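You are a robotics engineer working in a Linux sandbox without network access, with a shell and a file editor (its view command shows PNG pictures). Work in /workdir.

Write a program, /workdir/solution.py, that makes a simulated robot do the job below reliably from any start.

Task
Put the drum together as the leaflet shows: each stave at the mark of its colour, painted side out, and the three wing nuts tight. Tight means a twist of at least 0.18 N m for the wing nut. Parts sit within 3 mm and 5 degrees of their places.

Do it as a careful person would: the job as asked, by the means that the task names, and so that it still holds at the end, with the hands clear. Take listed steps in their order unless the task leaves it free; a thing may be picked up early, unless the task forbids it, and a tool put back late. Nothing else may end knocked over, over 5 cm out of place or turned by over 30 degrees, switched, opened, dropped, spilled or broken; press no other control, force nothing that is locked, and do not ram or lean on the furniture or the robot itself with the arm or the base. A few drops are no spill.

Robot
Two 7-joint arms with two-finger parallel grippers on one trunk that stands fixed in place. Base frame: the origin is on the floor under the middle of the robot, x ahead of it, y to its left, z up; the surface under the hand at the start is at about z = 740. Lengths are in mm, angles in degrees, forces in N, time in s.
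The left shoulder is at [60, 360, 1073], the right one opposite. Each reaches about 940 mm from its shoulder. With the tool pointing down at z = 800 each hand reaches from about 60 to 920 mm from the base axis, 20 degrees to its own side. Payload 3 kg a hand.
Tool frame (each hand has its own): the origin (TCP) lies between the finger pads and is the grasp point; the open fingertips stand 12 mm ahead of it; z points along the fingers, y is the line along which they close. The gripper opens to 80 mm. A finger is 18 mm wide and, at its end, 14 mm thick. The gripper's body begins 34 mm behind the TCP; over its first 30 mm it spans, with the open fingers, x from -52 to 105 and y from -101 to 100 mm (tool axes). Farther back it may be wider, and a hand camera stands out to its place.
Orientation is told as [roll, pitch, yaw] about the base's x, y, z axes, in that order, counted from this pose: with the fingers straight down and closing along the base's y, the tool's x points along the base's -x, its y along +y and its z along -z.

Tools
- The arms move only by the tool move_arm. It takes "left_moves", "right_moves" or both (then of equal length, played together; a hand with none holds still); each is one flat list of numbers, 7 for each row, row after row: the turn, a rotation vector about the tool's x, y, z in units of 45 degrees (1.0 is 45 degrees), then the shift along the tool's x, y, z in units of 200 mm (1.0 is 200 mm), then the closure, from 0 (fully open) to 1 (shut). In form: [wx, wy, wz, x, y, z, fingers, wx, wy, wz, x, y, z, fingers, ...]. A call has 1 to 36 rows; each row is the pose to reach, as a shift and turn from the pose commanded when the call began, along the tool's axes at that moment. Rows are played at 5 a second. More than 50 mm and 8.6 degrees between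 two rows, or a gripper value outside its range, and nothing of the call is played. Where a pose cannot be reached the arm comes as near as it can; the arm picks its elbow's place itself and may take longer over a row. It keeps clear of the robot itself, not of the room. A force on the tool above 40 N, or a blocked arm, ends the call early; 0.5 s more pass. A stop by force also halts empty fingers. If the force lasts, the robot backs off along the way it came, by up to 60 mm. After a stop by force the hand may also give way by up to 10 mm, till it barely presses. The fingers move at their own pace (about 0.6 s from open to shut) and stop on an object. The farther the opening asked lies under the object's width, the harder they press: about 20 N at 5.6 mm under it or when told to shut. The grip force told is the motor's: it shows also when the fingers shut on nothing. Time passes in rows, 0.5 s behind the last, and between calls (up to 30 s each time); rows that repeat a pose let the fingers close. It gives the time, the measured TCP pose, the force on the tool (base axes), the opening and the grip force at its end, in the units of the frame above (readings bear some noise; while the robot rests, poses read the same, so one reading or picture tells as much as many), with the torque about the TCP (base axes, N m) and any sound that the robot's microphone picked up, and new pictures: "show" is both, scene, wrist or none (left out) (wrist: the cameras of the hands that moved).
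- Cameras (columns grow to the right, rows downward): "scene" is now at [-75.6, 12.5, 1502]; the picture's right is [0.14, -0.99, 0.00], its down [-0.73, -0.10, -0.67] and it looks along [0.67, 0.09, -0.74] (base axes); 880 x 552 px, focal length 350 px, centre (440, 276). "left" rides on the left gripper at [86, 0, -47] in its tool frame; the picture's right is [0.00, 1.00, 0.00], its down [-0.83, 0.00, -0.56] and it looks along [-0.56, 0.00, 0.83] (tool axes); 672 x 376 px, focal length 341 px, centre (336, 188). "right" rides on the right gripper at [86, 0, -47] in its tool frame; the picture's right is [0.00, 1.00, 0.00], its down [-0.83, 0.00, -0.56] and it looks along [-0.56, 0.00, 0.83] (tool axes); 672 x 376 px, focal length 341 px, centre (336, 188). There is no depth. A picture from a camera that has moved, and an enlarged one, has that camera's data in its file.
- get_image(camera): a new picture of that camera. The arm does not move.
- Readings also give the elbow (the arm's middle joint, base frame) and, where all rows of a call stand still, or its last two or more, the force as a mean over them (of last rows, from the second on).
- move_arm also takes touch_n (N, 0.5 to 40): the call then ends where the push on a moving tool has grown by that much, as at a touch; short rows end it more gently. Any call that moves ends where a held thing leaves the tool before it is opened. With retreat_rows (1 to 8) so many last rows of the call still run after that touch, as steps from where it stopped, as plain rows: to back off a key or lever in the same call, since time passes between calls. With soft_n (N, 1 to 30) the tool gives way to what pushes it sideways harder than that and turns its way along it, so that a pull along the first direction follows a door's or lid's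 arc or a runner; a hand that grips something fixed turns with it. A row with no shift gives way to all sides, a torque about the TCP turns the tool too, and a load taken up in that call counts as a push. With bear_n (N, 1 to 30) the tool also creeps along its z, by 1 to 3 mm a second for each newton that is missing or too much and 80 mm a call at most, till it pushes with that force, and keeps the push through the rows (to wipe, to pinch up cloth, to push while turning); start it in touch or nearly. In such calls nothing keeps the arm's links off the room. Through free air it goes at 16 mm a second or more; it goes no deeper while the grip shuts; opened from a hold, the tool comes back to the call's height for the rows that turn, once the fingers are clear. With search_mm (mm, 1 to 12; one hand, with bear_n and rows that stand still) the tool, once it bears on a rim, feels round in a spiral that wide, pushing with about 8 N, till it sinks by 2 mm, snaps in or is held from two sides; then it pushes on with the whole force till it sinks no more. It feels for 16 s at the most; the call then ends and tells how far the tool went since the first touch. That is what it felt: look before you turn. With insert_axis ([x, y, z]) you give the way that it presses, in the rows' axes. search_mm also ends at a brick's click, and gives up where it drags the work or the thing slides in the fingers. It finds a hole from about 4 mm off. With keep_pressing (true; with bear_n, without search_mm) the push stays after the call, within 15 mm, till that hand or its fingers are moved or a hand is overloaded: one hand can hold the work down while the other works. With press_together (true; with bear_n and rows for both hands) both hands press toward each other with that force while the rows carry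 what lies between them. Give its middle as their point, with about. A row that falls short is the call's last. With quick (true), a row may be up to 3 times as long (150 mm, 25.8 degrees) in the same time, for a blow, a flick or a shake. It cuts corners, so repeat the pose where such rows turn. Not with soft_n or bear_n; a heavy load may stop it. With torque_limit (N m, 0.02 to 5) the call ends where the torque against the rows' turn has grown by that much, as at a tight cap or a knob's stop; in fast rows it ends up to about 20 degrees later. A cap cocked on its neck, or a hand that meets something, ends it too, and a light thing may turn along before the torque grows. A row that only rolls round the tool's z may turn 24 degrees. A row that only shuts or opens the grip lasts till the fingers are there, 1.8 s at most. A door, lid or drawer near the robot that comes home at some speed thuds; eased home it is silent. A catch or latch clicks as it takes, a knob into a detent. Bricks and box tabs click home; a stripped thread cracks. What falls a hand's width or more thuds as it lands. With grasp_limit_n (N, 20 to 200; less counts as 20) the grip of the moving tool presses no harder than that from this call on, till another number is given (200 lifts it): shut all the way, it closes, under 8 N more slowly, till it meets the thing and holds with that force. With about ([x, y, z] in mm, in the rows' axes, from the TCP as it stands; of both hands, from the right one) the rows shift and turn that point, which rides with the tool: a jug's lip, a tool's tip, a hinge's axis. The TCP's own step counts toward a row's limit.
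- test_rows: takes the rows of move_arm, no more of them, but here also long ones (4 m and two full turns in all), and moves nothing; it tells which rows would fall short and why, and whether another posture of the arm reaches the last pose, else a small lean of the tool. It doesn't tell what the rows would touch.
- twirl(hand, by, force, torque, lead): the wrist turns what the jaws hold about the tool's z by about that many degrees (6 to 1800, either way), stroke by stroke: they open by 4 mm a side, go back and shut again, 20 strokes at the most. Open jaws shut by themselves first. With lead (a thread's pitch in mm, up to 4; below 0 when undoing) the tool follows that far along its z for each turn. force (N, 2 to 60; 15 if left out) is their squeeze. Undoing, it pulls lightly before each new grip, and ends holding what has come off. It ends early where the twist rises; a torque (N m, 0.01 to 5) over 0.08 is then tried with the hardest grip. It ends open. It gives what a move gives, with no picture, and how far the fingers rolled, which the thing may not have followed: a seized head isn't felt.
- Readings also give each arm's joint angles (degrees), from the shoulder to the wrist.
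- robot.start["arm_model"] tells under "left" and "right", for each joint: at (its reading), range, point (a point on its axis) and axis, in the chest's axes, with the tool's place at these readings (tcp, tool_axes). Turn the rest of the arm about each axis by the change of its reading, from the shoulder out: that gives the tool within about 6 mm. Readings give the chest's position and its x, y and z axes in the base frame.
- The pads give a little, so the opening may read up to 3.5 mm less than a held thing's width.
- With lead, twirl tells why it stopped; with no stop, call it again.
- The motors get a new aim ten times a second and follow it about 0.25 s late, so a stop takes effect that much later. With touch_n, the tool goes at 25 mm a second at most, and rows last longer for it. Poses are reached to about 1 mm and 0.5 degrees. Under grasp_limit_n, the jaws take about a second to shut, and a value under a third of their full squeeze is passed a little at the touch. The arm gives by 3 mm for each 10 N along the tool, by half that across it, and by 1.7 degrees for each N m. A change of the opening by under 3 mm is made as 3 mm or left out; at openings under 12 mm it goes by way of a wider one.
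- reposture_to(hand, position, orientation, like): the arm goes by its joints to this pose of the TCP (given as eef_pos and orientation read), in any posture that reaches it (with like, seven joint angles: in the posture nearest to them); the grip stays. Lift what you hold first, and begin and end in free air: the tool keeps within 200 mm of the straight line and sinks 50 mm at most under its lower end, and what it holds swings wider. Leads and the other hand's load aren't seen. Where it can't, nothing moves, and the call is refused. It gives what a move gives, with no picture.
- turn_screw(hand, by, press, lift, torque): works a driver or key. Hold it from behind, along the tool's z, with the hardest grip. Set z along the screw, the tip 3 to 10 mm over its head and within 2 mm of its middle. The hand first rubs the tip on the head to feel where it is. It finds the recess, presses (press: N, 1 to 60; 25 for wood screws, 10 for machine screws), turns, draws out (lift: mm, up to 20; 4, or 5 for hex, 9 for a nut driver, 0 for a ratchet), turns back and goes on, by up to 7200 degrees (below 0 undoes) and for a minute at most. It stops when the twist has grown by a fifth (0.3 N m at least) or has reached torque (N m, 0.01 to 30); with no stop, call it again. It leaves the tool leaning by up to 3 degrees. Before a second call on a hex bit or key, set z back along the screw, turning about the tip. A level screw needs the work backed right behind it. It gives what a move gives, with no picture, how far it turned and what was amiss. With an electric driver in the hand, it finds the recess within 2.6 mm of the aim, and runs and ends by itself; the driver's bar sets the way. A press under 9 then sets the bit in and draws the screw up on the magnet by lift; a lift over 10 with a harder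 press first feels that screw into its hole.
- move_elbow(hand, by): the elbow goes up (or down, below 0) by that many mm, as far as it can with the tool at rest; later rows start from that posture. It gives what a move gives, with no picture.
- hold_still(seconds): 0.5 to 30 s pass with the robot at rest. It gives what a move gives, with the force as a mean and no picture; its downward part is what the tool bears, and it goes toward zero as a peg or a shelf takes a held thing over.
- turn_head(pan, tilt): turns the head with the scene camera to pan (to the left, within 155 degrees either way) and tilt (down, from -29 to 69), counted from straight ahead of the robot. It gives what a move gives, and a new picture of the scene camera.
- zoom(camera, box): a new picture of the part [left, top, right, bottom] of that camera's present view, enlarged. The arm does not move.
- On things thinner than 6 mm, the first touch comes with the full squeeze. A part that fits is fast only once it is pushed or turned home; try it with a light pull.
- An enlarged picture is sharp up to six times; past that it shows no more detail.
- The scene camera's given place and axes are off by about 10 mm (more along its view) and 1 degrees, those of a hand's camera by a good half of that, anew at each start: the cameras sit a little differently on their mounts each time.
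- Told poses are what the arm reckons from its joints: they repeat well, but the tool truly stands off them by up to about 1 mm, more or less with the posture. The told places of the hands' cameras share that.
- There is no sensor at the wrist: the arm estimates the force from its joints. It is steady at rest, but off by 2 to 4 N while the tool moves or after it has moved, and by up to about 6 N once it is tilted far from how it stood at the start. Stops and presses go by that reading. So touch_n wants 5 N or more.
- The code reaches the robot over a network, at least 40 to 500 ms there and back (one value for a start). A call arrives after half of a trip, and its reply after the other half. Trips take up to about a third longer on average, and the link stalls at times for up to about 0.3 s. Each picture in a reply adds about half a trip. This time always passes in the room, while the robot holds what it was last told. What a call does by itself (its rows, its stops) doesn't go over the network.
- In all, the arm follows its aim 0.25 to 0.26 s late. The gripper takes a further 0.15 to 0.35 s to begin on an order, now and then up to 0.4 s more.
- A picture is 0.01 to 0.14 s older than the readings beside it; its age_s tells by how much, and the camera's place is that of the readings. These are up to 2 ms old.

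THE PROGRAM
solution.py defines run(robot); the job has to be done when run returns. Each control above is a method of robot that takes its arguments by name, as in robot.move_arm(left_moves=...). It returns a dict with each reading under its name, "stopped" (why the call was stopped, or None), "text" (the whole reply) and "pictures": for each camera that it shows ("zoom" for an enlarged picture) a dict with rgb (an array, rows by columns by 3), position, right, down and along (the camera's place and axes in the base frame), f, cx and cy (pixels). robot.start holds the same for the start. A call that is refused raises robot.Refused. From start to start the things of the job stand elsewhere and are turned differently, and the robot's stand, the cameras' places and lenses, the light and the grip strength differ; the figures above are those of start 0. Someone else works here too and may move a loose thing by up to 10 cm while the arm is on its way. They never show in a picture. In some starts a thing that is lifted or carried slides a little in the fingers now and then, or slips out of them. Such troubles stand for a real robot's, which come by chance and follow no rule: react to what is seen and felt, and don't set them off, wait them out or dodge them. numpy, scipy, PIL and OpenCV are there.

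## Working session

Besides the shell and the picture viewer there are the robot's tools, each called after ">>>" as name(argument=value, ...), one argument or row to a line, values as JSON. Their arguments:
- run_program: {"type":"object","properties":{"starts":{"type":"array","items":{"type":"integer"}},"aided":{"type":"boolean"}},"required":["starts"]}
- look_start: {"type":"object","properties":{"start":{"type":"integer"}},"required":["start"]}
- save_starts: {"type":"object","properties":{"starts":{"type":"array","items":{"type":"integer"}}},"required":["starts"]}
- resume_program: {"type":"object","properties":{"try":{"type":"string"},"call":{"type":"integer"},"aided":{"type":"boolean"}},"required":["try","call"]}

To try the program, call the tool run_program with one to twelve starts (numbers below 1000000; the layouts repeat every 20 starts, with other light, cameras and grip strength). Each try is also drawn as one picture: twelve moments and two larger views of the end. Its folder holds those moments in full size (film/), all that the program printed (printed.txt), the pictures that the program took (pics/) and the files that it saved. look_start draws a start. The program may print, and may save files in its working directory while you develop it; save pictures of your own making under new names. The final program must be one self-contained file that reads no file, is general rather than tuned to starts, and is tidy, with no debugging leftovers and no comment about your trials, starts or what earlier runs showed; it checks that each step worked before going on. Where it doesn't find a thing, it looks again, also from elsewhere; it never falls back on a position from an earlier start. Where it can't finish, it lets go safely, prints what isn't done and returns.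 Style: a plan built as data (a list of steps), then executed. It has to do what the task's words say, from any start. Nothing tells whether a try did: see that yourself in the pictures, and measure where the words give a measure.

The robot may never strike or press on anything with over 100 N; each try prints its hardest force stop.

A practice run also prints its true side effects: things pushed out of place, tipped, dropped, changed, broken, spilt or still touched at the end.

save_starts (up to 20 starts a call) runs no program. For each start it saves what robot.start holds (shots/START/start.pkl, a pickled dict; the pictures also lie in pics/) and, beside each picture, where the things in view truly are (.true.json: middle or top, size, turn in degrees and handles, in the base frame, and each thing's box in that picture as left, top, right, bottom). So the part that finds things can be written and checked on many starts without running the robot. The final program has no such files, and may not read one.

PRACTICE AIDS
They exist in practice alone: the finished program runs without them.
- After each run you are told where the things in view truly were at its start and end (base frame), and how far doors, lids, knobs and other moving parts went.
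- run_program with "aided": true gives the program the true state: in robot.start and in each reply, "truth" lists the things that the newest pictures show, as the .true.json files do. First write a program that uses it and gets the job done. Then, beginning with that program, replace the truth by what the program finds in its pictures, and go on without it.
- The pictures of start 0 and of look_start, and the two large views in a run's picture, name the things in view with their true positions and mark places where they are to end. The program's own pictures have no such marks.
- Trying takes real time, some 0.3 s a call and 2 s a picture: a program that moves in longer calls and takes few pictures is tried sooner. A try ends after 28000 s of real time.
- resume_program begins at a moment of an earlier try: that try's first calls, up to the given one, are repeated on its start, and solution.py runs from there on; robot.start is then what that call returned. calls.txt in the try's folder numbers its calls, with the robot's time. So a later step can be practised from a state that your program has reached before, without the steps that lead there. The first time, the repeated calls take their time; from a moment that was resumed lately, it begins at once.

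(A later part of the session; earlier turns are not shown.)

```bash
cd /workdir && cat src/g_moves.py
```

```text
# ---------------------------------------------------------------- grasps and routes

WING_HEIGHT, WING_SPAN, WINGS_OPEN = 19.0, 39.3, 54.0


class Grasp:
    """The tool's pose in a part's frame, the opening to come with, and the width that the fingers then meet.

    In a flush one the fingertips go down till they touch what the part lies on. A rough one
    does not square the part, and serves only to fetch it to a better place.
    """

    def __init__(self, tool, opening, width, cost=0.0, flush=False, rough=False):
        self.tool, self.opening, self.width, self.cost = tool, opening, width, cost + rough
        self.flush, self.rough = flush, rough


def upright_grasps(point, yaws, leans, opening, width):
    """Grasps along the part's z with the TCP at the point, leaning about the line of closing."""
    return [Grasp(pose(point, downward(yaw) @ turn(lean * Y)), opening, width, abs(lean) / 90) for yaw in yaws for lean in leans]


def wall_grasps(radius, height, opening, width, bearings):
    return [g for b in bearings for g in upright_grasps(polar(radius, b, height), (b - 90, b + 90), [0], opening, width)]


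def closing(ways, leans, tilts=(0,)):
    """Tool axes that come from above and close along those directions, with leans about that line and tilts of it."""
    square = [turn(swing(way * [1, 1, 0], way)) @ downward(heading(way) + side) for way in np.reshape(ways, (-1, 3)) for side in (-90, 90)]
    return [axes @ turn(lean * Y) @ turn(tilt * X) for axes in square for lean in leans for tilt in tilts]


def low_grasps(part, point, attitudes, floor, opening, width, cost=0.0, flush=False, rough=False, least=1.5):
    """Grasps with the fingers as far past the point as the floor lets them go, but the TCP short of it by least."""
    out = []
    for axes in (axes for axes in attitudes if axes[2, 2] < -0.45):
        tool = pose(apply(part.pose, point), axes) @ shift(x=3.3 * np.sign(round(axes[2, 0], 3)))
        lowest = tool[2, 3] + 12 * axes[2, 2] - 9 * abs(axes[2, 0]) - (opening / 2 + 14) * abs(axes[2, 1])
        depth = max((floor + (1 if flush else 2) - lowest) / -axes[2, 2], least)
        if depth < 9.5:
            out.append(Grasp(inv(part.pose) @ backed(tool, depth), opening, width, cost + angle(axes[:, 2], -Z) / 150,
                             flush and depth > least, rough))
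    return out


TOP_GRASPS = upright_grasps([0, 0, -4], (0, 180), (0, -12, 12, -26, 26, -40, 40), 26, 10.5)


def stave_grasps(stave, floor):
    """By the faces at its top end; else across its width, squarely or askew; else by the faces elsewhere."""
    across, face = stave.pose[:3, 0], stave.pose[:3, 1]
    across, leans, out = across * [1, 1, abs(across[2]) > 0.14], (0, -20, 20, -38, 38), []
    for down in 90, 70, 110, 48, 26:
        point, cost = [0, 2.5, -down], abs(down - 80) / 100
        out += low_grasps(stave, point, closing(across, leans), floor - 1, 62, 46, cost, True)
        out += low_grasps(stave, point, closing(across, leans), floor, 56, 46, cost + 1, least=8)
        out += low_grasps(stave, point, closing(turn(np.outer([-32, -17, 17, 32], Z)) @ across, leans[:3]), floor - 1, 80, 53, cost, True, True)
        for x in -17, 17:
            out += low_grasps(stave, [x, 0, -down], closing(face, leans), floor, 26, 10.5, cost, rough=True)
    for y, down in itertools.product((1.4, -3, 6), (6, 114)):
        out += low_grasps(stave, [0, y, -down], closing(across, leans), floor, 58, 46, rough=True)
    out += low_grasps(stave, [0, 0, -128], closing(face, leans), floor, 24, 7, rough=True, least=4)
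    return TOP_GRASPS + [g for g in out if hand_gaps(g.tool, g.opening, STAVE.cloud, 0)[0][4:].min() > 4]


def nut_grasps(nut, floor):
    """By the tips of its wings; roughly also by its barrel, or aslant."""
    leans = (0, -9, 9, -24, 24, -35, 35, -45, 45)
    if abs(nut.pose[2, 2]) > 0.7:
        wings = heading(nut.pose[:, 1])
        return low_grasps(nut, 17.5 * Z, closing(polar(1, wings), leans), floor, WINGS_OPEN, WING_SPAN) \
            + low_grasps(nut, 17.5 * Z, closing(polar(1, wings), leans, (-12, 12)), floor, WINGS_OPEN, WING_SPAN, rough=True) \
            + low_grasps(nut, 8 * Z, closing(polar(1, wings + np.array([60, 90, 120])), leans), floor, 44, 18, rough=True)
    wings, roll = heading(nut.pose[:, 2]) + 90, abs(nut.pose[2, 1])
    out = low_grasps(nut, 17.5 * Z, closing(polar(1, wings), leans[:3] if roll > 0.12 else leans), floor, WINGS_OPEN, WING_SPAN - 3 * roll, 0, True)
    out += low_grasps(nut, 10 * Z, closing(polar(1, wings + 90), leans), floor, 42, 20, 0.3, True, True)
    for side in -1, 1:
        aslant = nut.pose[:3, :3] @ [0, 0.77 * side, -0.63] * [1, 1, 0]
        out += low_grasps(nut, [0, -3.4 * side, 13], closing(aslant, leans), floor, 50, 35, 0, True, True)
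    return out


def buffer_grasps(buffer, floor):
    """Across its axis; roughly also with the hand tilted, or by its ends."""
    leans, point = (0, -12, 12, -26, 26, -45, 45), 6 * Z + 3 * buffer.pose[2, :3]
    if abs(buffer.pose[2, 2]) > 0.7:
        return low_grasps(buffer, 6 * Z, closing(polar(1, np.arange(0, 180, 30)), leans), floor, 34, 19) \
            + low_grasps(buffer, point, closing(polar(1, np.arange(0, 180, 10)), span(36, 9), (0, -9, 9)), floor, 28, 19, 0, True, True)
    ends = heading(buffer.pose[:, 2])
    return low_grasps(buffer, 6 * Z, closing(polar(1, ends + 90), leans), floor, 36, 19) \
        + low_grasps(buffer, point, closing(polar(1, ends + span(40, 20)), leans, (0, -12, 12)), floor, 36, 14, rough=True)


WALL_GRASPS = {
    "ring": wall_grasps(67.3, 21, 40, 21, span(180, 15)[1:]),
    "head": wall_grasps(73.4, 24, 20, 6.5, span(180, 15)[1:]),
    "hoop": wall_grasps(82.4, 19, 18, 5, [b + 120 * k for b in (30, 45, 60, 75, 90) for k in range(3)]),
}


class Planner:
    """Chooses hands, grasps and ways that keep clear of all that is known."""

    def __init__(self, rig, bench):
        self.rig, self.bench = rig, bench

    def strain(self, hand, tool, opening, part=None, hover=40):
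        """How awkward it is to come to that pose and to leave it; infinite where it cannot be done."""
        arm, floor = self.rig.arms[hand], self.bench.floor
        twist, stretch = abs(arm.wrist(tool)), max(arm.stretch(tool), arm.stretch(raised(tool, min(hover, 40))))
        if twist > 152 or max(stretch, arm.stretch(raised(tool, hover))) > 706 or tool[2, 2] > -0.45:
            return np.inf
        cloud, tree = self.bench.obstacles(part)
        gaps, low = hand_gaps(tool, opening, cloud, floor)
        fingers, body = gaps[:4].min(), min(gaps[4:].min(), low[4:].min())
        if fingers < 0.7 or body < 4 or low[:4].min() < -0.1 or hand_gaps(backed(tool, 38), opening, cloud, floor)[0].min() < 2:
            return np.inf
        joints = arm.posture(tool)
        room = -1 if joints is None else arm.gap(joints, tree, floor)
        if room < 8:
            return np.inf
        return (np.exp(-fingers / 5) + 2 * np.exp(-body / 10) + 2 * np.exp(-room / 20) + (twist / 150) ** 4
                + (max(stretch - 640, 0) / 66) ** 2 + angle(tool[:3, 2], -Z) / 120)

    def grasps(self, part):
        if part.kind in WALL_GRASPS:
            return WALL_GRASPS[part.kind]
        return {"stave": stave_grasps, "nut": nut_grasps, "buffer": buffer_grasps}[part.kind](part, self.bench.level_under(part))

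    def picks(self, part):
        """The ways to take the part, as (cost, hand, grasp), the easiest first. Awkward grasps count only where the others are hard."""
        picks, grasps = [], self.grasps(part)
        for awkward in False, True:
            if not any(cost < 2 for cost, _, _ in picks):
                picks += [(grasp.cost + self.strain(hand, part.pose @ grasp.tool, grasp.opening, part), hand, grasp)
                          for grasp in grasps if (grasp.cost >= 1) == awkward for hand in HANDS]
        return sorted((p for p in picks if p[0] < np.inf), key=lambda p: p[0])

    def room_along(self, hand, path, opening):
        """The least room that the hand, the arm and what is held have along the path."""
        arm, held, floor = self.rig.arms[hand], self.rig.held[hand], self.bench.floor
        (cloud, tree), joints, least = self.bench.obstacles(), self.rig.joints(hand), np.inf
        load = apply(held.pose, held.shape.cloud[::3]) if held else None
        for tool in path:
            joints = arm.solve(tool, joints, 20)
            if joints is None:
                return -np.inf
            least = min(least, np.min(hand_gaps(tool, opening, cloud, floor)), arm.gap(joints, tree, floor) + 8)
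            if held:
                points = apply(tool, load)
                least = min(least, tree.query(points, distance_upper_bound=60)[0].min(), points[:, 2].min() - floor)
        return least

    def travel(self, hand, goal, opening=None):
        """Goes up as far as is needed, across, and down to the pose."""
        rig, arm, start = self.rig, self.rig.arms[hand], self.rig.tool(hand)
        width = max(rig.opening(hand), opening or 0)
        ways = []
        for height in max(start[2, 3], goal[2, 3]) + np.arange(0, 360, 20):
            if ways and height > 1200:
                break
            first, last = (self.drawn_in(arm, raised(frame, height - frame[2, 3])) for frame in (start, goal))
            for stops in [first, last], [first, self.midway(arm, first, last), last]:
                across = [first] + [f for a, b in zip(stops, stops[1:]) for f in arm.between(a, b, 20, 8)]
                ways.append((self.room_along(hand, across, width), stops))
                if ways[-1][0] > -np.inf:
                    break
            if ways[-1][0] > 20:
                break
        room, stops = max(ways, key=lambda w: w[0])
        if room < 6:
            raise Trouble(f"there is no way for the {hand} arm")
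        rig.move(hand, *stops, goal, opening=opening, step=30 if rig.held[hand] else 40)

    @staticmethod
    def drawn_in(arm, tool):
        """The pose, moved toward the shoulder if the arm would be stretched."""
        excess = max(arm.stretch(tool) - 700, 0)
        return pose(1.2 * excess * unit((arm.points[0] - at(tool)) * [1, 1, 0])) @ tool

    @staticmethod
    def midway(arm, first, last):
        """A pose half way at a comfortable distance from the shoulder, with the tool upright."""
        middle = level(arm.between(first, last, norm(at(last) - at(first)) / 2 + 1, 400)[0] @ spin(X, 180)) @ spin(X, 180)
        way = (at(middle) - arm.points[0]) * [1, 1, 0]
        return pose(unit(way) * (np.clip(norm(way), 480, 620) - norm(way))) @ middle

    def parking(self, hand):
        return pose([380, 600 * self.rig.arms[hand].side, 1100], downward(0))

    def parked(self, hand):
        return norm(at(self.parking(hand)) - at(self.rig.tool(hand))) < 20

    def park(self, hand):
        if not self.parked(hand):
            self.travel(hand, self.parking(hand))
        if self.rig.swivel(hand) > 40:
            self.rig.unwind(hand)

    def call_up(self, hand):
        """Makes room for that hand, and sets its posture right if need be."""
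        self.park(other(hand))
        if self.rig.swivel(hand) > 70:
            self.park(hand)


class Move:
    """One carry: a hand takes the part with a grasp and brings it to the goal, a pose of the part.

    It ends in the seat or on the table. With a second grasp, the other hand takes the part over on the way.
    """

    def __init__(self, cost, part, hand, grasp, goal, seats, second=None):
        self.cost, self.part, self.hand, self.grasp = cost, part, hand, grasp
        self.goal, self.seats, self.second = goal, seats, second


def cheapest(moves):
    return min((m for m in moves if m and m.cost < np.inf), key=lambda m: m.cost, default=None)


class Router:
    """Finds how a part gets to its seat: straight, from hand to hand, or by way of the table."""

    def __init__(self, planner):
        self.planner, self.rig, self.bench = planner, planner.rig, planner.bench

    def first_move(self, step):
        """The next move for the step. What lies on the base is cleared first, and a stray stave is used first."""
        loose = [p for p in self.bench.parts if p.known and not p.placed]
        wanted = [p for p in loose if p.name == step.name]
        strays = sorted((p for p in wanted if not self.bench.in_rack(p)), key=self.bench.on_base, reverse=True)
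        for part in loose:
            if part not in strays[:1] and self.bench.on_base(part):
                for move in self.stagings(part, self.planner.picks(part)):
                    return move
        for parts, stops in itertools.product((strays, [p for p in wanted if p not in strays]), range(3)):
            move = cheapest([self.route(step, part, stops) for part in parts])
            if move:
                return move
        raise Trouble(f"the {step.name} cannot be taken where it is" if wanted else f"the {step.name} is not to be found")

    def route(self, step, part, stops):
        picks = self.planner.picks(part)
        if not stops:
            return self.straight(step, part, picks) or self.passed_on(step, part, picks)
        before = part.pose
        for move in itertools.islice(self.stagings(part, picks), 16):
            part.pose = self.settled(part, move.goal)
            onward = self.route(step, part, stops - 1)
            part.pose = before
            if onward and (onward.cost < 4 or stops > 1):
                return move
        return None

    def seating(self, step, part, hand, grasp, known):
        """The (cost, goal) of the easiest way to set the part in with that grasp."""
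        best = (np.inf, None)
        for turned in step.turns:
            goal = self.bench.base.pose @ step.seat @ spin(Z, turned)
            if step.kind == "buffer" and grasp.tool[2, 2] > 0:
                goal = goal @ shift(z=12) @ spin(X, 180)
            tool = raised(goal @ grasp.tool, step.short + 1.5)
            if angle(tool[:3, 2], -Z) > step.lean or grasp.rough:
                continue
            key = hand, (np.round(tool[:3], 2) + 0.0).tobytes()
            if key not in known:
                known[key] = self.planner.strain(hand, tool, grasp.width + 8, part, step.above)
                if step.kind == "nut":
                    known[key] += abs(self.rig.arms[hand].wrist(tool) - 115) / 20
            best = min(best, (known[key], goal), key=lambda b: b[0])
        return best

    def straight(self, step, part, picks):
        best, known = None, {}
        for cost, hand, grasp in picks:
            if best and cost > best.cost - 0.2:
                break
            more, goal = self.seating(step, part, hand, grasp, known)
            best = cheapest([best, Move(cost + more, part, hand, grasp, goal, True)])
        return best

    def passed_on(self, step, part, picks):
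        """For a stave that is taken across its width, well below its top: the other hand takes it over by the top."""
        best, known = None, {}
        for cost, hand, grasp in picks:
            if best and cost > best.cost - 1:
                break
            if step.kind == "stave" and grasp.width > 40 and grasp.tool[2, 3] < -60 and not grasp.rough:
                meeting, giver = self.meeting(hand, grasp.tool), apply(grasp.tool, HAND.cloud)
                cost += self.planner.strain(hand, meeting @ grasp.tool, grasp.opening, part, 0)
                for second in TOP_GRASPS:
                    room = hand_gaps(second.tool, second.opening, giver, 0)[0].min()
                    if cost < np.inf and room > 25 and second.cost < 0.3:
                        more, goal = self.seating(step, part, other(hand), second, known)
                        more += self.planner.strain(other(hand), meeting @ second.tool, second.opening, part, 0) + 15 / room
                        best = cheapest([best, Move(cost + second.cost + more - 1.2, part, hand, grasp, goal, True, second)])
        return best

    def meeting(self, giver, tool):
        """The stave's pose for the handing over, in which the two hands lean alike, each to its own side."""
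        side = self.rig.arms[giver].side
        down, apart = unit(tool[:3, 2] - Z), unit(tool[:3, 2] + Z)
        axes = Rotation.align_vectors([-Z, -side * Y], [down, apart])[0].as_matrix()
        return pose([470, -30 * side, self.bench.floor + 340], axes)

    def attitudes(self, part, grasp):
        """How the part may be turned when it is put down, as (cost, axes), the best first.

        A stave is laid flat, or so nearly that it sinks the rest of the way. A small part is set upright if it can be.
        """
        axes, line = part.pose[:3, :3], (part.pose @ grasp.tool)[:3, 1]
        if part.kind == "stave":
            axes = turn(swing(line, line * [1, 1, 0])) @ axes
            axes, way = turn(swing(axes[:, 2], axes[:, 2] * [1, 1, 0])) @ axes, unit(line * [1, 1, 0])
            return [(abs(slope) / 25, turn(way * (slope + over)) @ axes) for slope in (0, -20, 20, -38, 38) for over in (0, 180)]
        ends = [axes[:, 2], -axes[:, 2]] if part.kind == "buffer" else [axes[:, 2]]
        if part.kind in WALL_GRASPS or max(end[2] for end in ends) > 0.7:
            return [(0, turn(swing(axes[:, 2] * np.sign(axes[2, 2]), Z)) @ axes)]
        if grasp.rough:
            return [(0, axes)]
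        out = [(4, turn(swing(axes[:, 2], polar(1, heading(axes[:, 2]), 0.14 * (part.kind == "nut")))) @ axes)]
        for end, tilt in itertools.product(ends, (0, 12, 26)):
            way = line * np.sign(np.cross(end, Z) @ line)
            out.append((tilt / 30, turn(way * (angle(end, Z) - tilt)) @ axes))
        return sorted(out, key=lambda o: o[0])

    def settled(self, part, goal):
        """How the part comes to rest when it is let go in that pose."""
        axes = goal[:3, :3]
        if self.bench.in_rack(Body(part.kind, part.shape, goal)):
            return goal
        upright = abs(axes[2, 2]) > 0.7 and part.kind != "stave"
        axes = turn(swing(axes[:, 2], Z * np.sign(axes[2, 2]) if upright else axes[:, 2] * [1, 1, 0])) @ axes
        if part.kind == "stave":
            axes = turn(swing(axes[:, 1], Z if axes[2, 1] > -0.1 else -Z)) @ axes
        return pose(middle_of(part, goal) * [1, 1, 0]) @ resting(part.shape, axes, self.bench.floor)

    def racking(self, part, hand, grasp):
        """The easiest move that stands a stave in a free slot of the rack, or None."""
        goals = [slot @ spin(Z, turned) for slot in self.bench.rack_slots() for turned in (0, 180)
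                 if part.kind == "stave" and not self.bench.taken(part, slot)]
        return cheapest(Move(self.planner.strain(hand, raised(goal @ grasp.tool, 1), grasp.opening, part, 140),
                             part, hand, grasp, goal, False) for goal in goals)

    def stagings(self, part, picks):
        """Moves to free spots of the table, the easiest for each spot first."""
        room = {"stave": 72, "ring": 85, "head": 92, "hoop": 112}.get(part.kind, 40)
        for spot in self.bench.free_spots(room, part):
            moves = []
            for cost, hand, grasp in picks[:14]:
                for more, axes in self.attitudes(part, grasp):
                    if not any(m.cost < cost + more - 1.5 for m in moves):
                        for goal in spread_out(resting(part.shape, axes, self.bench.floor), spot[None], span(180, 45)[1:]):
                            strain = self.planner.strain(hand, raised(goal @ grasp.tool, 1), grasp.opening, part)
                            moves += [Move(cost + more + strain, part, hand, grasp, goal, False)] if strain < np.inf else []
            kept = []
            for move in sorted(moves, key=lambda m: m.cost):
                if len(kept) < 4 and all(norm(turn_of(inv(k.goal) @ move.goal)) > 40 for k in kept):
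                    kept.append(move)
                    yield move
```

```bash
cd /workdir && cat src/h_work.py
```

```text
# ---------------------------------------------------------------- the work

FULL_TWIST, DRAG = 0.55, 1.5
NUT_SEAT, NUT_START = 191.0, 196.0
OVER_NUT = pose(15.5 * Z, FINGERS_DOWN)
ANY_WAY = span(180, 15)[1:]


class Step:
    """One line of the plan: an action of the worker's, and for a part its seat, a pose in the base's frame.

    entry is how far above the seat the part first meets what takes it, above how far it is held to be
    aimed, and short how far it may be let go. turns are the turns about its axis that leave it
    the same, and lean is how far the tool may lean meanwhile.
    """

    def __init__(self, action, kind, seat=None, entry=0.0, above=50.0, short=0.0, turns=(0,), lean=20.0, colour=None):
        self.action, self.kind, self.colour = action, kind, colour
        self.seat, self.entry, self.above, self.short, self.turns, self.lean = seat, entry, above, short, turns, lean
        self.part, self.done = None, False

    @property
    def name(self):
        return f"{self.colour} {self.kind}" if self.colour else self.kind

    def fits(self, part, base):
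        """Whether the part is in this step's seat. A nut may be anywhere on its thread."""
        local = inv(base.pose @ self.seat) @ part.pose
        off = middle_of(part, local) - part.shape.cloud.mean(0)
        if self.kind == "nut":
            off[2] -= np.clip(off[2], NUT_SEAT - NUT_START, 0)
        upright = abs(local[2, 2]) if self.kind == "buffer" else local[2, 2]
        turned = min(abs(wrap(heading(local[:, 0]) - a)) for a in self.turns)
        return part.name == self.name and norm(off) < 3.5 and upright > 0.995 and turned < 8


def make_plan(marks):
    """The leaflet's steps, in its order. marks are the colours at the base's nine slots."""
    slots = [spin(Z, 20 + 40 * k - 90) @ shift(0, SLOT_RADIUS + 0.15, BASE_HEIGHT + STAVE_LENGTH) for k in range(9)]
    rods = [polar(ROD_RADIUS, 120 * k) for k in range(3)]
    return [
        *(Step("place", "stave", slot, entry=TENON, above=154, lean=42, colour=colour)
          for colour in ("red", "white", "blue") for slot, mark in zip(slots, marks) if mark == colour),
        Step("place", "ring", shift(z=140), entry=6.4, above=34, turns=ANY_WAY),
        Step("place", "head", shift(z=154), entry=7, above=34, turns=ANY_WAY),
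        Step("place", "hoop", shift(z=163), entry=24, above=50, short=6, turns=(0, 120, 240)),
        *(Step("place", "buffer", pose(rod + 179 * Z), entry=21, above=46, turns=ANY_WAY, lean=28) for rod in rods),
        *(Step("place", "nut", pose(rod + NUT_START * Z), entry=4, above=30, turns=ANY_WAY, lean=3) for rod in rods),
        Step("run_down", "running down of the nuts"),
        Step("tighten", "tightening of the nuts"),
    ]


class Worker:
    def __init__(self, robot):
        self.rig = Rig(robot)
        self.bench = Bench(self.rig)
        self.planner = Planner(self.rig, self.bench)
        self.router = Router(self.planner)
        self.plan, self.origin, self.idle = [], None, {hand: [] for hand in HANDS}

    # ---- looking

    def prepare(self):
        """Finds the base, sets the three cameras right on it, finds the parts and makes the plan."""
        rig, bench = self.rig, self.bench
        for hand in HANDS:
            start = rig.tool(hand)
            rig.move(hand, raised(start, max(1100 - start[2, 3], 0)), self.planner.parking(hand), step=45)
        wide, overview = rig.look_wide(), bench.overview()
        if find_base(overview, bench.base) < SHOWS["base"]:
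            raise Trouble("the base is not in sight")
        seen_base = bench.base.pose
        bench.base.pose = level(raised(seen_base, TABLE - seen_base[2, 3]))
        for hand in "right", "left":
            self.planner.call_up(hand)
            target, views = at(bench.base.pose) + BASE_HEIGHT * Z, []
            for yaw, aside, opening in (-45, -90, 80), (-20, 110, 30), (45, 90, 55), (20, -110, 15):
                axes = downward(heading(target - rig.arms[hand].points[0]) + yaw)
                rig.move(hand, pose(target - axes @ apply(CAMERA, [aside, 0, 345]), axes), opening=opening)
                views.append(rig.look(hand))
            bench.calibrate(hand, views)
        bench.take_stock(wide, overview, seen_base)
        self.plan = make_plan(bench.marks)

    def look_round(self, spot):
        """Pictures of a spot from two sides, by the nearer hand."""
        rig, views = self.rig, []
        hand = min(HANDS, key=lambda h: norm(rig.arms[h].points[0] - spot))
        self.planner.call_up(hand)
        for yaw in -65, 65:
            axes = downward(heading(spot - rig.arms[hand].points[0]) + yaw)
            tool = pose(spot - axes @ apply(CAMERA, (self.bench.floor + 350 - spot[2]) * Z), axes)
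            with contextlib.suppress(Trouble):
                self.planner.travel(hand, self.planner.drawn_in(rig.arms[hand], tool), 80)
                views.append(rig.look(hand))
        return views

    def survey(self):
        """Looks at all things anew, seeks those that are not where they were, and notes which steps still hold."""
        bench = self.bench
        self.clear_hands()
        overview = bench.overview()
        bench.track_base(overview)
        bench.track_rack(overview)
        likely = [middle_of(p)[:2] for p in bench.missing() if norm(middle_of(p)[:2]) > 200][:1] + [at(bench.base.pose)[:2]]
        for k, spot in enumerate(likely + list(grid([480, 720], [-280, 20, 320]))):
            if k >= len(likely) and not bench.missing():
                break
            views = [overview] + self.look_round(np.r_[spot, bench.floor + 40])
            bench.review(views, [p for p in bench.parts if not p.covered])
            bench.find_missing(views, spot + [[-230], [230]])
            if k == len(likely) - 1:
                bench.find_missing([overview])
        for step in self.plan:
            if step.action == "place" and not (step.part and step.part.covered):
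                step.part = next((p for p in bench.bodies if step.fits(p, bench.base)), None)
                step.done = step.part is not None
        for part in bench.parts:
            part.placed = any(step.part is part for step in self.plan)

    def sight(self, hand, part):
        """Measures the base and the held part in one pair of pictures."""
        rig, bench = self.rig, self.bench
        load = apply(rig.where(part), part.shape.cloud)
        close, scene = rig.look(hand), rig.look_at(np.concatenate([bench.drum_outline(), load]))
        bench.track_base(scene, close)
        bench.track_held([close, scene], part)

    # ---- taking and leaving

    def pick(self, move):
        """Takes the part. Tells whether it was where the move was planned for."""
        rig, bench, planner = self.rig, self.bench, self.planner
        hand, part, planned = move.hand, move.part, move.part.pose
        planner.call_up(hand)
        planner.travel(hand, backed(planned @ move.grasp.tool, 38), move.grasp.opening)
        bench.relocate(rig.look(hand), part)
        if displacement(part, planned) > 7:
            return False
        grasp = min(planner.grasps(part), key=lambda g: np.abs((g.tool - move.grasp.tool)[:3] * [30, 30, 30, 1]).sum())
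        tool = part.pose @ grasp.tool
        rig.move(hand, backed(tool, 26))
        if rig.feel_way(hand, tool, 4) > 2.5:
            rig.move(hand, backed(tool, 38))
            raise Trouble(f"something is in the way of the fingers at the {part.name}")
        if grasp.flush:
            rig.feel_way(hand, raised(tool, -4), 1, 5)
        if abs(rig.set_fingers(hand, 0) - grasp.width) > (0.35 * grasp.width if grasp.rough else 3):
            rig.set_fingers(hand, grasp.opening)
            rig.move(hand, backed(tool, 38))
            raise Trouble(f"the fingers missed the {part.name}")
        self.origin = part.pose
        self.take(hand, part, grasp)
        if rig.feel_way(hand, raised(rig.tool(hand), 24), 5, 10) > 4:
            rig.feel_way(hand, tool)
            self.let_go(hand, grasp.opening)
            raise Trouble(f"the {part.name} does not come away")
        return True

    def take(self, hand, part, grasp):
        self.rig.take(hand, part)
        part.pose = shift(y=-(part.pose @ grasp.tool)[1, 3]) @ part.pose

    def let_go(self, hand, opening):
        self.rig.release(hand)
        self.rig.set_fingers(hand, opening)
        self.rig.move(hand, backed(self.rig.tool(hand), 38), step=12)

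    def put_down(self, hand, part, goal, opening):
        rig = self.rig
        self.planner.travel(hand, raised(goal @ inv(part.pose), 25))
        self.bench.track_held([rig.look(hand)], part)
        rig.feel_way(hand, raised(goal @ inv(part.pose), 7), 4)
        rig.feel_way(hand, raised(goal @ inv(part.pose), -3), 1, 5)
        rig.move(hand, raised(rig.tool(hand), 1))
        self.let_go(hand, opening)
        part.pose = self.router.settled(part, goal)

    def clear_hands(self):
        """Puts back what the hands hold, and parks them."""
        for hand, part in self.rig.held.items():
            if part:
                grasp = Grasp(inv(part.pose), min(self.rig.opening(hand) + 14, 80), self.rig.opening(hand))
                move = self.router.racking(part, hand, grasp)
                try:
                    self.put_down(hand, part, move.goal if move else self.origin, grasp.opening)
                except Trouble:
                    if part.hand:
                        self.rig.feel_way(hand, raised(self.rig.tool(hand), -300), 5)
                        self.let_go(hand, grasp.opening)
                    part.known = False
        for hand in sorted(HANDS, key=lambda h: -self.rig.tool(h)[2, 3]):
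            self.planner.park(hand)

    def hand_over(self, giver, part, grasp):
        rig, bench, taker = self.rig, self.bench, other(giver)
        self.planner.travel(giver, self.router.meeting(giver, inv(part.pose)) @ inv(part.pose))
        bench.track_held([rig.look(giver)], part)
        rig.move(taker, backed(rig.where(part) @ grasp.tool, 150), backed(rig.where(part) @ grasp.tool, 38), opening=grasp.opening)
        bench.track_held([rig.look(taker)], part)
        tool = rig.where(part) @ grasp.tool
        if rig.feel_way(taker, tool, 4) > 3 or abs(rig.set_fingers(taker, 0) - grasp.width) > 3:
            rig.set_fingers(taker, grasp.opening)
            rig.move(taker, backed(tool, 150))
            raise Trouble(f"the {taker} hand missed the {part.name}")
        rig.release(giver)
        self.take(taker, part, grasp)
        rig.set_fingers(giver, 66)
        rig.move(giver, backed(rig.tool(giver), 120), step=15)
        self.planner.park(giver)

    # ---- the steps

    def insert(self, hand, part, step, seat):
        """Brings the held part over its seat and lowers it in, trying round about where it meets an edge."""
        rig, bench = self.rig, self.bench
        outward = seat[:3, 1] * 6 if step.kind == "stave" else np.zeros(3)

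        def aim(rise, aside=np.zeros(3)):
            return raised(bench.base.pose @ pose(aside) @ seat @ inv(part.pose), rise)

        for _ in range(3):
            self.planner.travel(hand, aim(step.above, outward))
            self.sight(hand, part)
            if norm((at(aim(step.above, outward)) - at(rig.tool(hand)))[:2]) < 12:
                break
        rig.move(hand, aim(step.above - 8, outward))
        points = part.shape.cloud[abs(part.shape.cloud[:, 2] - part.shape.cloud[:, 2].min()) < 1]
        for nudge in [(0, 0), (0, 0), *polar(0.9, [0, 180, 90, 270])[:, :2], *polar(1.7, span(180, 45)[1:])[:, :2]]:
            if rig.feel_way(hand, aim(step.entry + 9, outward), 5) > 4:
                raise Trouble(f"the {part.name} met something on its way down")
            self.sight(hand, part)
            aside = seat[:3, :2] @ nudge
            rig.settle(hand, aim(step.entry + 3, aside), apply(part.pose, points))
            rig.feel_way(hand, raised(rig.tool(hand), -7), 1)
            proud = (rig.tool(hand) - aim(0))[2, 3]
            if proud < step.entry - 2:
                rig.feel_way(hand, raised(rig.tool(hand), -proud - 4), 2, 9)
                proud = (rig.tool(hand) - aim(0))[2, 3]
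            if proud < step.short + 2.9:
                return
            rig.move(hand, raised(rig.tool(hand), step.entry + 8 - proud), step=6)
        raise Trouble(f"the {part.name} does not go in")

    def place(self, step):
        """Brings a part for the step one move nearer to its seat."""
        bench, move = self.bench, self.router.first_move(step)
        hand, part, grasp, seat = move.hand, move.part, move.grasp, inv(bench.base.pose) @ move.goal
        if not self.pick(move):
            return
        if not move.seats:
            self.put_down(hand, part, move.goal, grasp.opening)
            if part.kind == "stave" and (grasp.rough or displacement(part, move.goal) > 5):
                self.survey()
            return
        if move.second:
            self.hand_over(hand, part, move.second)
            hand, grasp = other(hand), move.second
        self.insert(hand, part, step, seat)
        if step.kind == "nut":
            self.start_nut(hand, part, seat)
        else:
            self.let_go(hand, grasp.width + 10)
            part.pose = bench.base.pose @ seat
        step.part, step.done, part.placed = part, True, True
        self.check_seat(hand, part)
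        for earlier in self.plan[:self.plan.index(step)]:
            earlier.part.covered |= earlier.kind != step.kind

    def check_seat(self, hand, part):
        close = self.rig.look(hand)
        if part.kind == "nut" or not self.bench.seated([close], part):
            self.bench.track_base(self.rig.look_at(self.bench.drum_outline()), close)
            if not self.bench.seated([close], part):
                raise Trouble(f"the {part.name} does not sit right")

    # ---- the nuts

    def start_nut(self, hand, nut, seat):
        """Turns the nut, which sits on the rod's tip, onto the thread and leaves it."""
        turned, _ = self.rig.roll(hand, 250, 12, bear_n=5)
        self.rig.release(hand)
        nut.pose = pose(at(self.bench.base.pose @ seat) - PITCH * turned / 360 * Z, level(nut.pose)[:3, :3])
        self.rig.set_fingers(hand, WINGS_OPEN)
        self.leave_nut(hand, nut)

    def grip_barrel(self, hand, nut):
        """Takes the nut by its barrel, with the wings between the fingers, which drive them where the barrel slips.

        Returns how far the wrist can turn from there.
        """
        rig, arm = self.rig, self.rig.arms[hand]
        tool = min(nut.pose @ spin(Z, [68, 248]) @ OVER_NUT, key=lambda t: abs(arm.wrist(t) - 55))
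        if abs(arm.wrist(tool) - arm.wrist(rig.tool(hand))) > 10:
            rig.roll(hand, arm.wrist(rig.tool(hand)) - arm.wrist(tool), 22)
        rig.move(hand, tool)
        if not 13 < rig.set_fingers(hand, 0) < 30:
            rig.set_fingers(hand, WINGS_OPEN)
            raise Trouble("the fingers missed a nut's barrel")
        return 150 + arm.wrist(tool)

    def stroke(self, hand, nut, by, each):
        """Turns the gripped nut on. Tells whether the twist stopped the hand."""
        turned, stopped = self.rig.roll(hand, by, each, torque_limit=FULL_TWIST)
        sinks = np.clip(nut.pose[2, 3] - self.bench.floor - NUT_SEAT, 0, PITCH * turned / 360)
        nut.pose = raised(nut.pose, -sinks) @ spin(Z, -turned)
        return stopped

    def slack(self, nut):
        """How far the nut can be turned before it may meet its buffer."""
        return 360 * (nut.pose[2, 3] - self.bench.floor - NUT_SEAT - 0.3) / PITCH

    def pull_tight(self, hand, nut):
        """Turns the nut bit by bit till the wrist bears the full twist or the whole drum turns along.

        The drum takes well over the twist that is asked to be turned on the table. Returns the nut's own turn, or None.
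        """
        rig, bench = self.rig, self.bench
        turned, room, unseen, drag, twists = 0, 0, 0, 0, [0.2, 0.2]
        while drag < DRAG and min(twists[-3:]) < FULL_TWIST and turned < 1200:
            if room < 20:
                rig.set_fingers(hand, WINGS_OPEN)
                self.idle[hand].append(rig.moment(hand)[2])
                room = self.grip_barrel(hand, nut)
                bench.track_drag(nut, unseen)
                unseen = 0
            by = np.interp(max(twists[-2:]), [0.1, 0.2, 0.35], [20, 10, 5])
            stopped = self.stroke(hand, nut, by, 4)
            twists.append(max(rig.moment(hand)[2] - np.median(self.idle[hand]), 0.2 * stopped))
            turned, room, unseen = turned + by, room - by, unseen + by
            if max(twists[-2:]) > 0.1:
                drag, unseen = bench.track_drag(nut, unseen), 0
        rig.set_fingers(hand, WINGS_OPEN)
        return turned - drag if turned < 1200 else None

    def reach_nut(self, nut):
        """Brings the open fingers of the handier hand round the wings of a nut on its rod. Returns that hand."""
        rig, planner = self.rig, self.planner
        ways = [(planner.strain(hand, tool, WINGS_OPEN, nut) + planner.parked(hand), hand, tool)
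                for hand in HANDS for tool in nut.pose @ spin(Z, [0, 180]) @ OVER_NUT]
        _, hand, tool = min(ways, key=lambda w: w[0])
        grasp = inv(nut.pose) @ tool
        planner.call_up(hand)
        planner.travel(hand, backed(tool, 42), WINGS_OPEN)
        self.idle[hand].append(rig.moment(hand)[2])
        self.check_seat(hand, nut)
        rig.move(hand, backed(nut.pose @ grasp, 28))
        if rig.feel_way(hand, nut.pose @ grasp, 4) > 3:
            raise Trouble("something is in the way of the fingers at a nut")
        return hand

    def leave_nut(self, hand, nut):
        """Lifts the open fingers off, and turns the hand so that its camera faces the wings."""
        rig, wrist = self.rig, self.rig.arms[hand].wrist
        tools = [t for t in nut.pose @ spin(Z, [0, 180]) @ OVER_NUT if abs(wrist(t)) < 150]
        tool = min(tools, key=lambda t: abs(wrist(t) - wrist(rig.tool(hand))))
        rig.move(hand, backed(rig.tool(hand), 20), backed(tool, 42))
        self.idle[hand].append(rig.moment(hand)[2])

    def nuts(self):
        return [step.part for step in self.plan if step.kind == "nut"]

    def run_down(self, step):
        """Turns each nut down till it nearly meets its buffer, so that the hoop stays level."""
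        for nut in reversed(self.nuts()):
            if self.slack(nut) > 30:
                hand, stopped = self.reach_nut(nut), False
                while self.slack(nut) > 30 and not stopped:
                    stopped = self.stroke(hand, nut, min(self.slack(nut), self.grip_barrel(hand, nut)), 20)
                    self.rig.set_fingers(hand, WINGS_OPEN)
                self.leave_nut(hand, nut)
        step.done = True

    def tighten(self, step):
        """Goes round the nuts till one has been pulled tight and the other two are found tight after it."""
        firm = 0
        for nut in self.nuts() * 4:
            hand = self.reach_nut(nut)
            turned = self.pull_tight(hand, nut)
            self.leave_nut(hand, nut)
            firm = 0 if turned is None else firm + 1 if turned < 60 else 1
            if firm == 3:
                step.done = True
                return
        raise Trouble("the nuts do not get tight")

    # ---- the whole job

    def do(self, step):
        for _ in range(8):
            getattr(self, step.action)(step)
            if step.done:
                return
        raise Trouble(f"the {step.name} does not get to its place")

    def carry_out(self):
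        """Works through the plan. After a trouble it looks anew, till that has been in vain too often."""
        furthest = in_vain = 0
        for attempt in range(20):
            try:
                if attempt:
                    self.survey()
                for step in self.plan:
                    if not step.done:
                        self.do(step)
                return
            except Trouble as trouble:
                print(trouble)
            done = sum(step.done for step in self.plan)
            furthest, in_vain = max(furthest, done), 1 if done > furthest else in_vain + 1
            if in_vain > 5:
                return


def run(robot):
    worker = Worker(robot)
    worker.prepare()
    worker.carry_out()
    worker.clear_hands()
    print("not done:", [step.name for step in worker.plan if not step.done])
```

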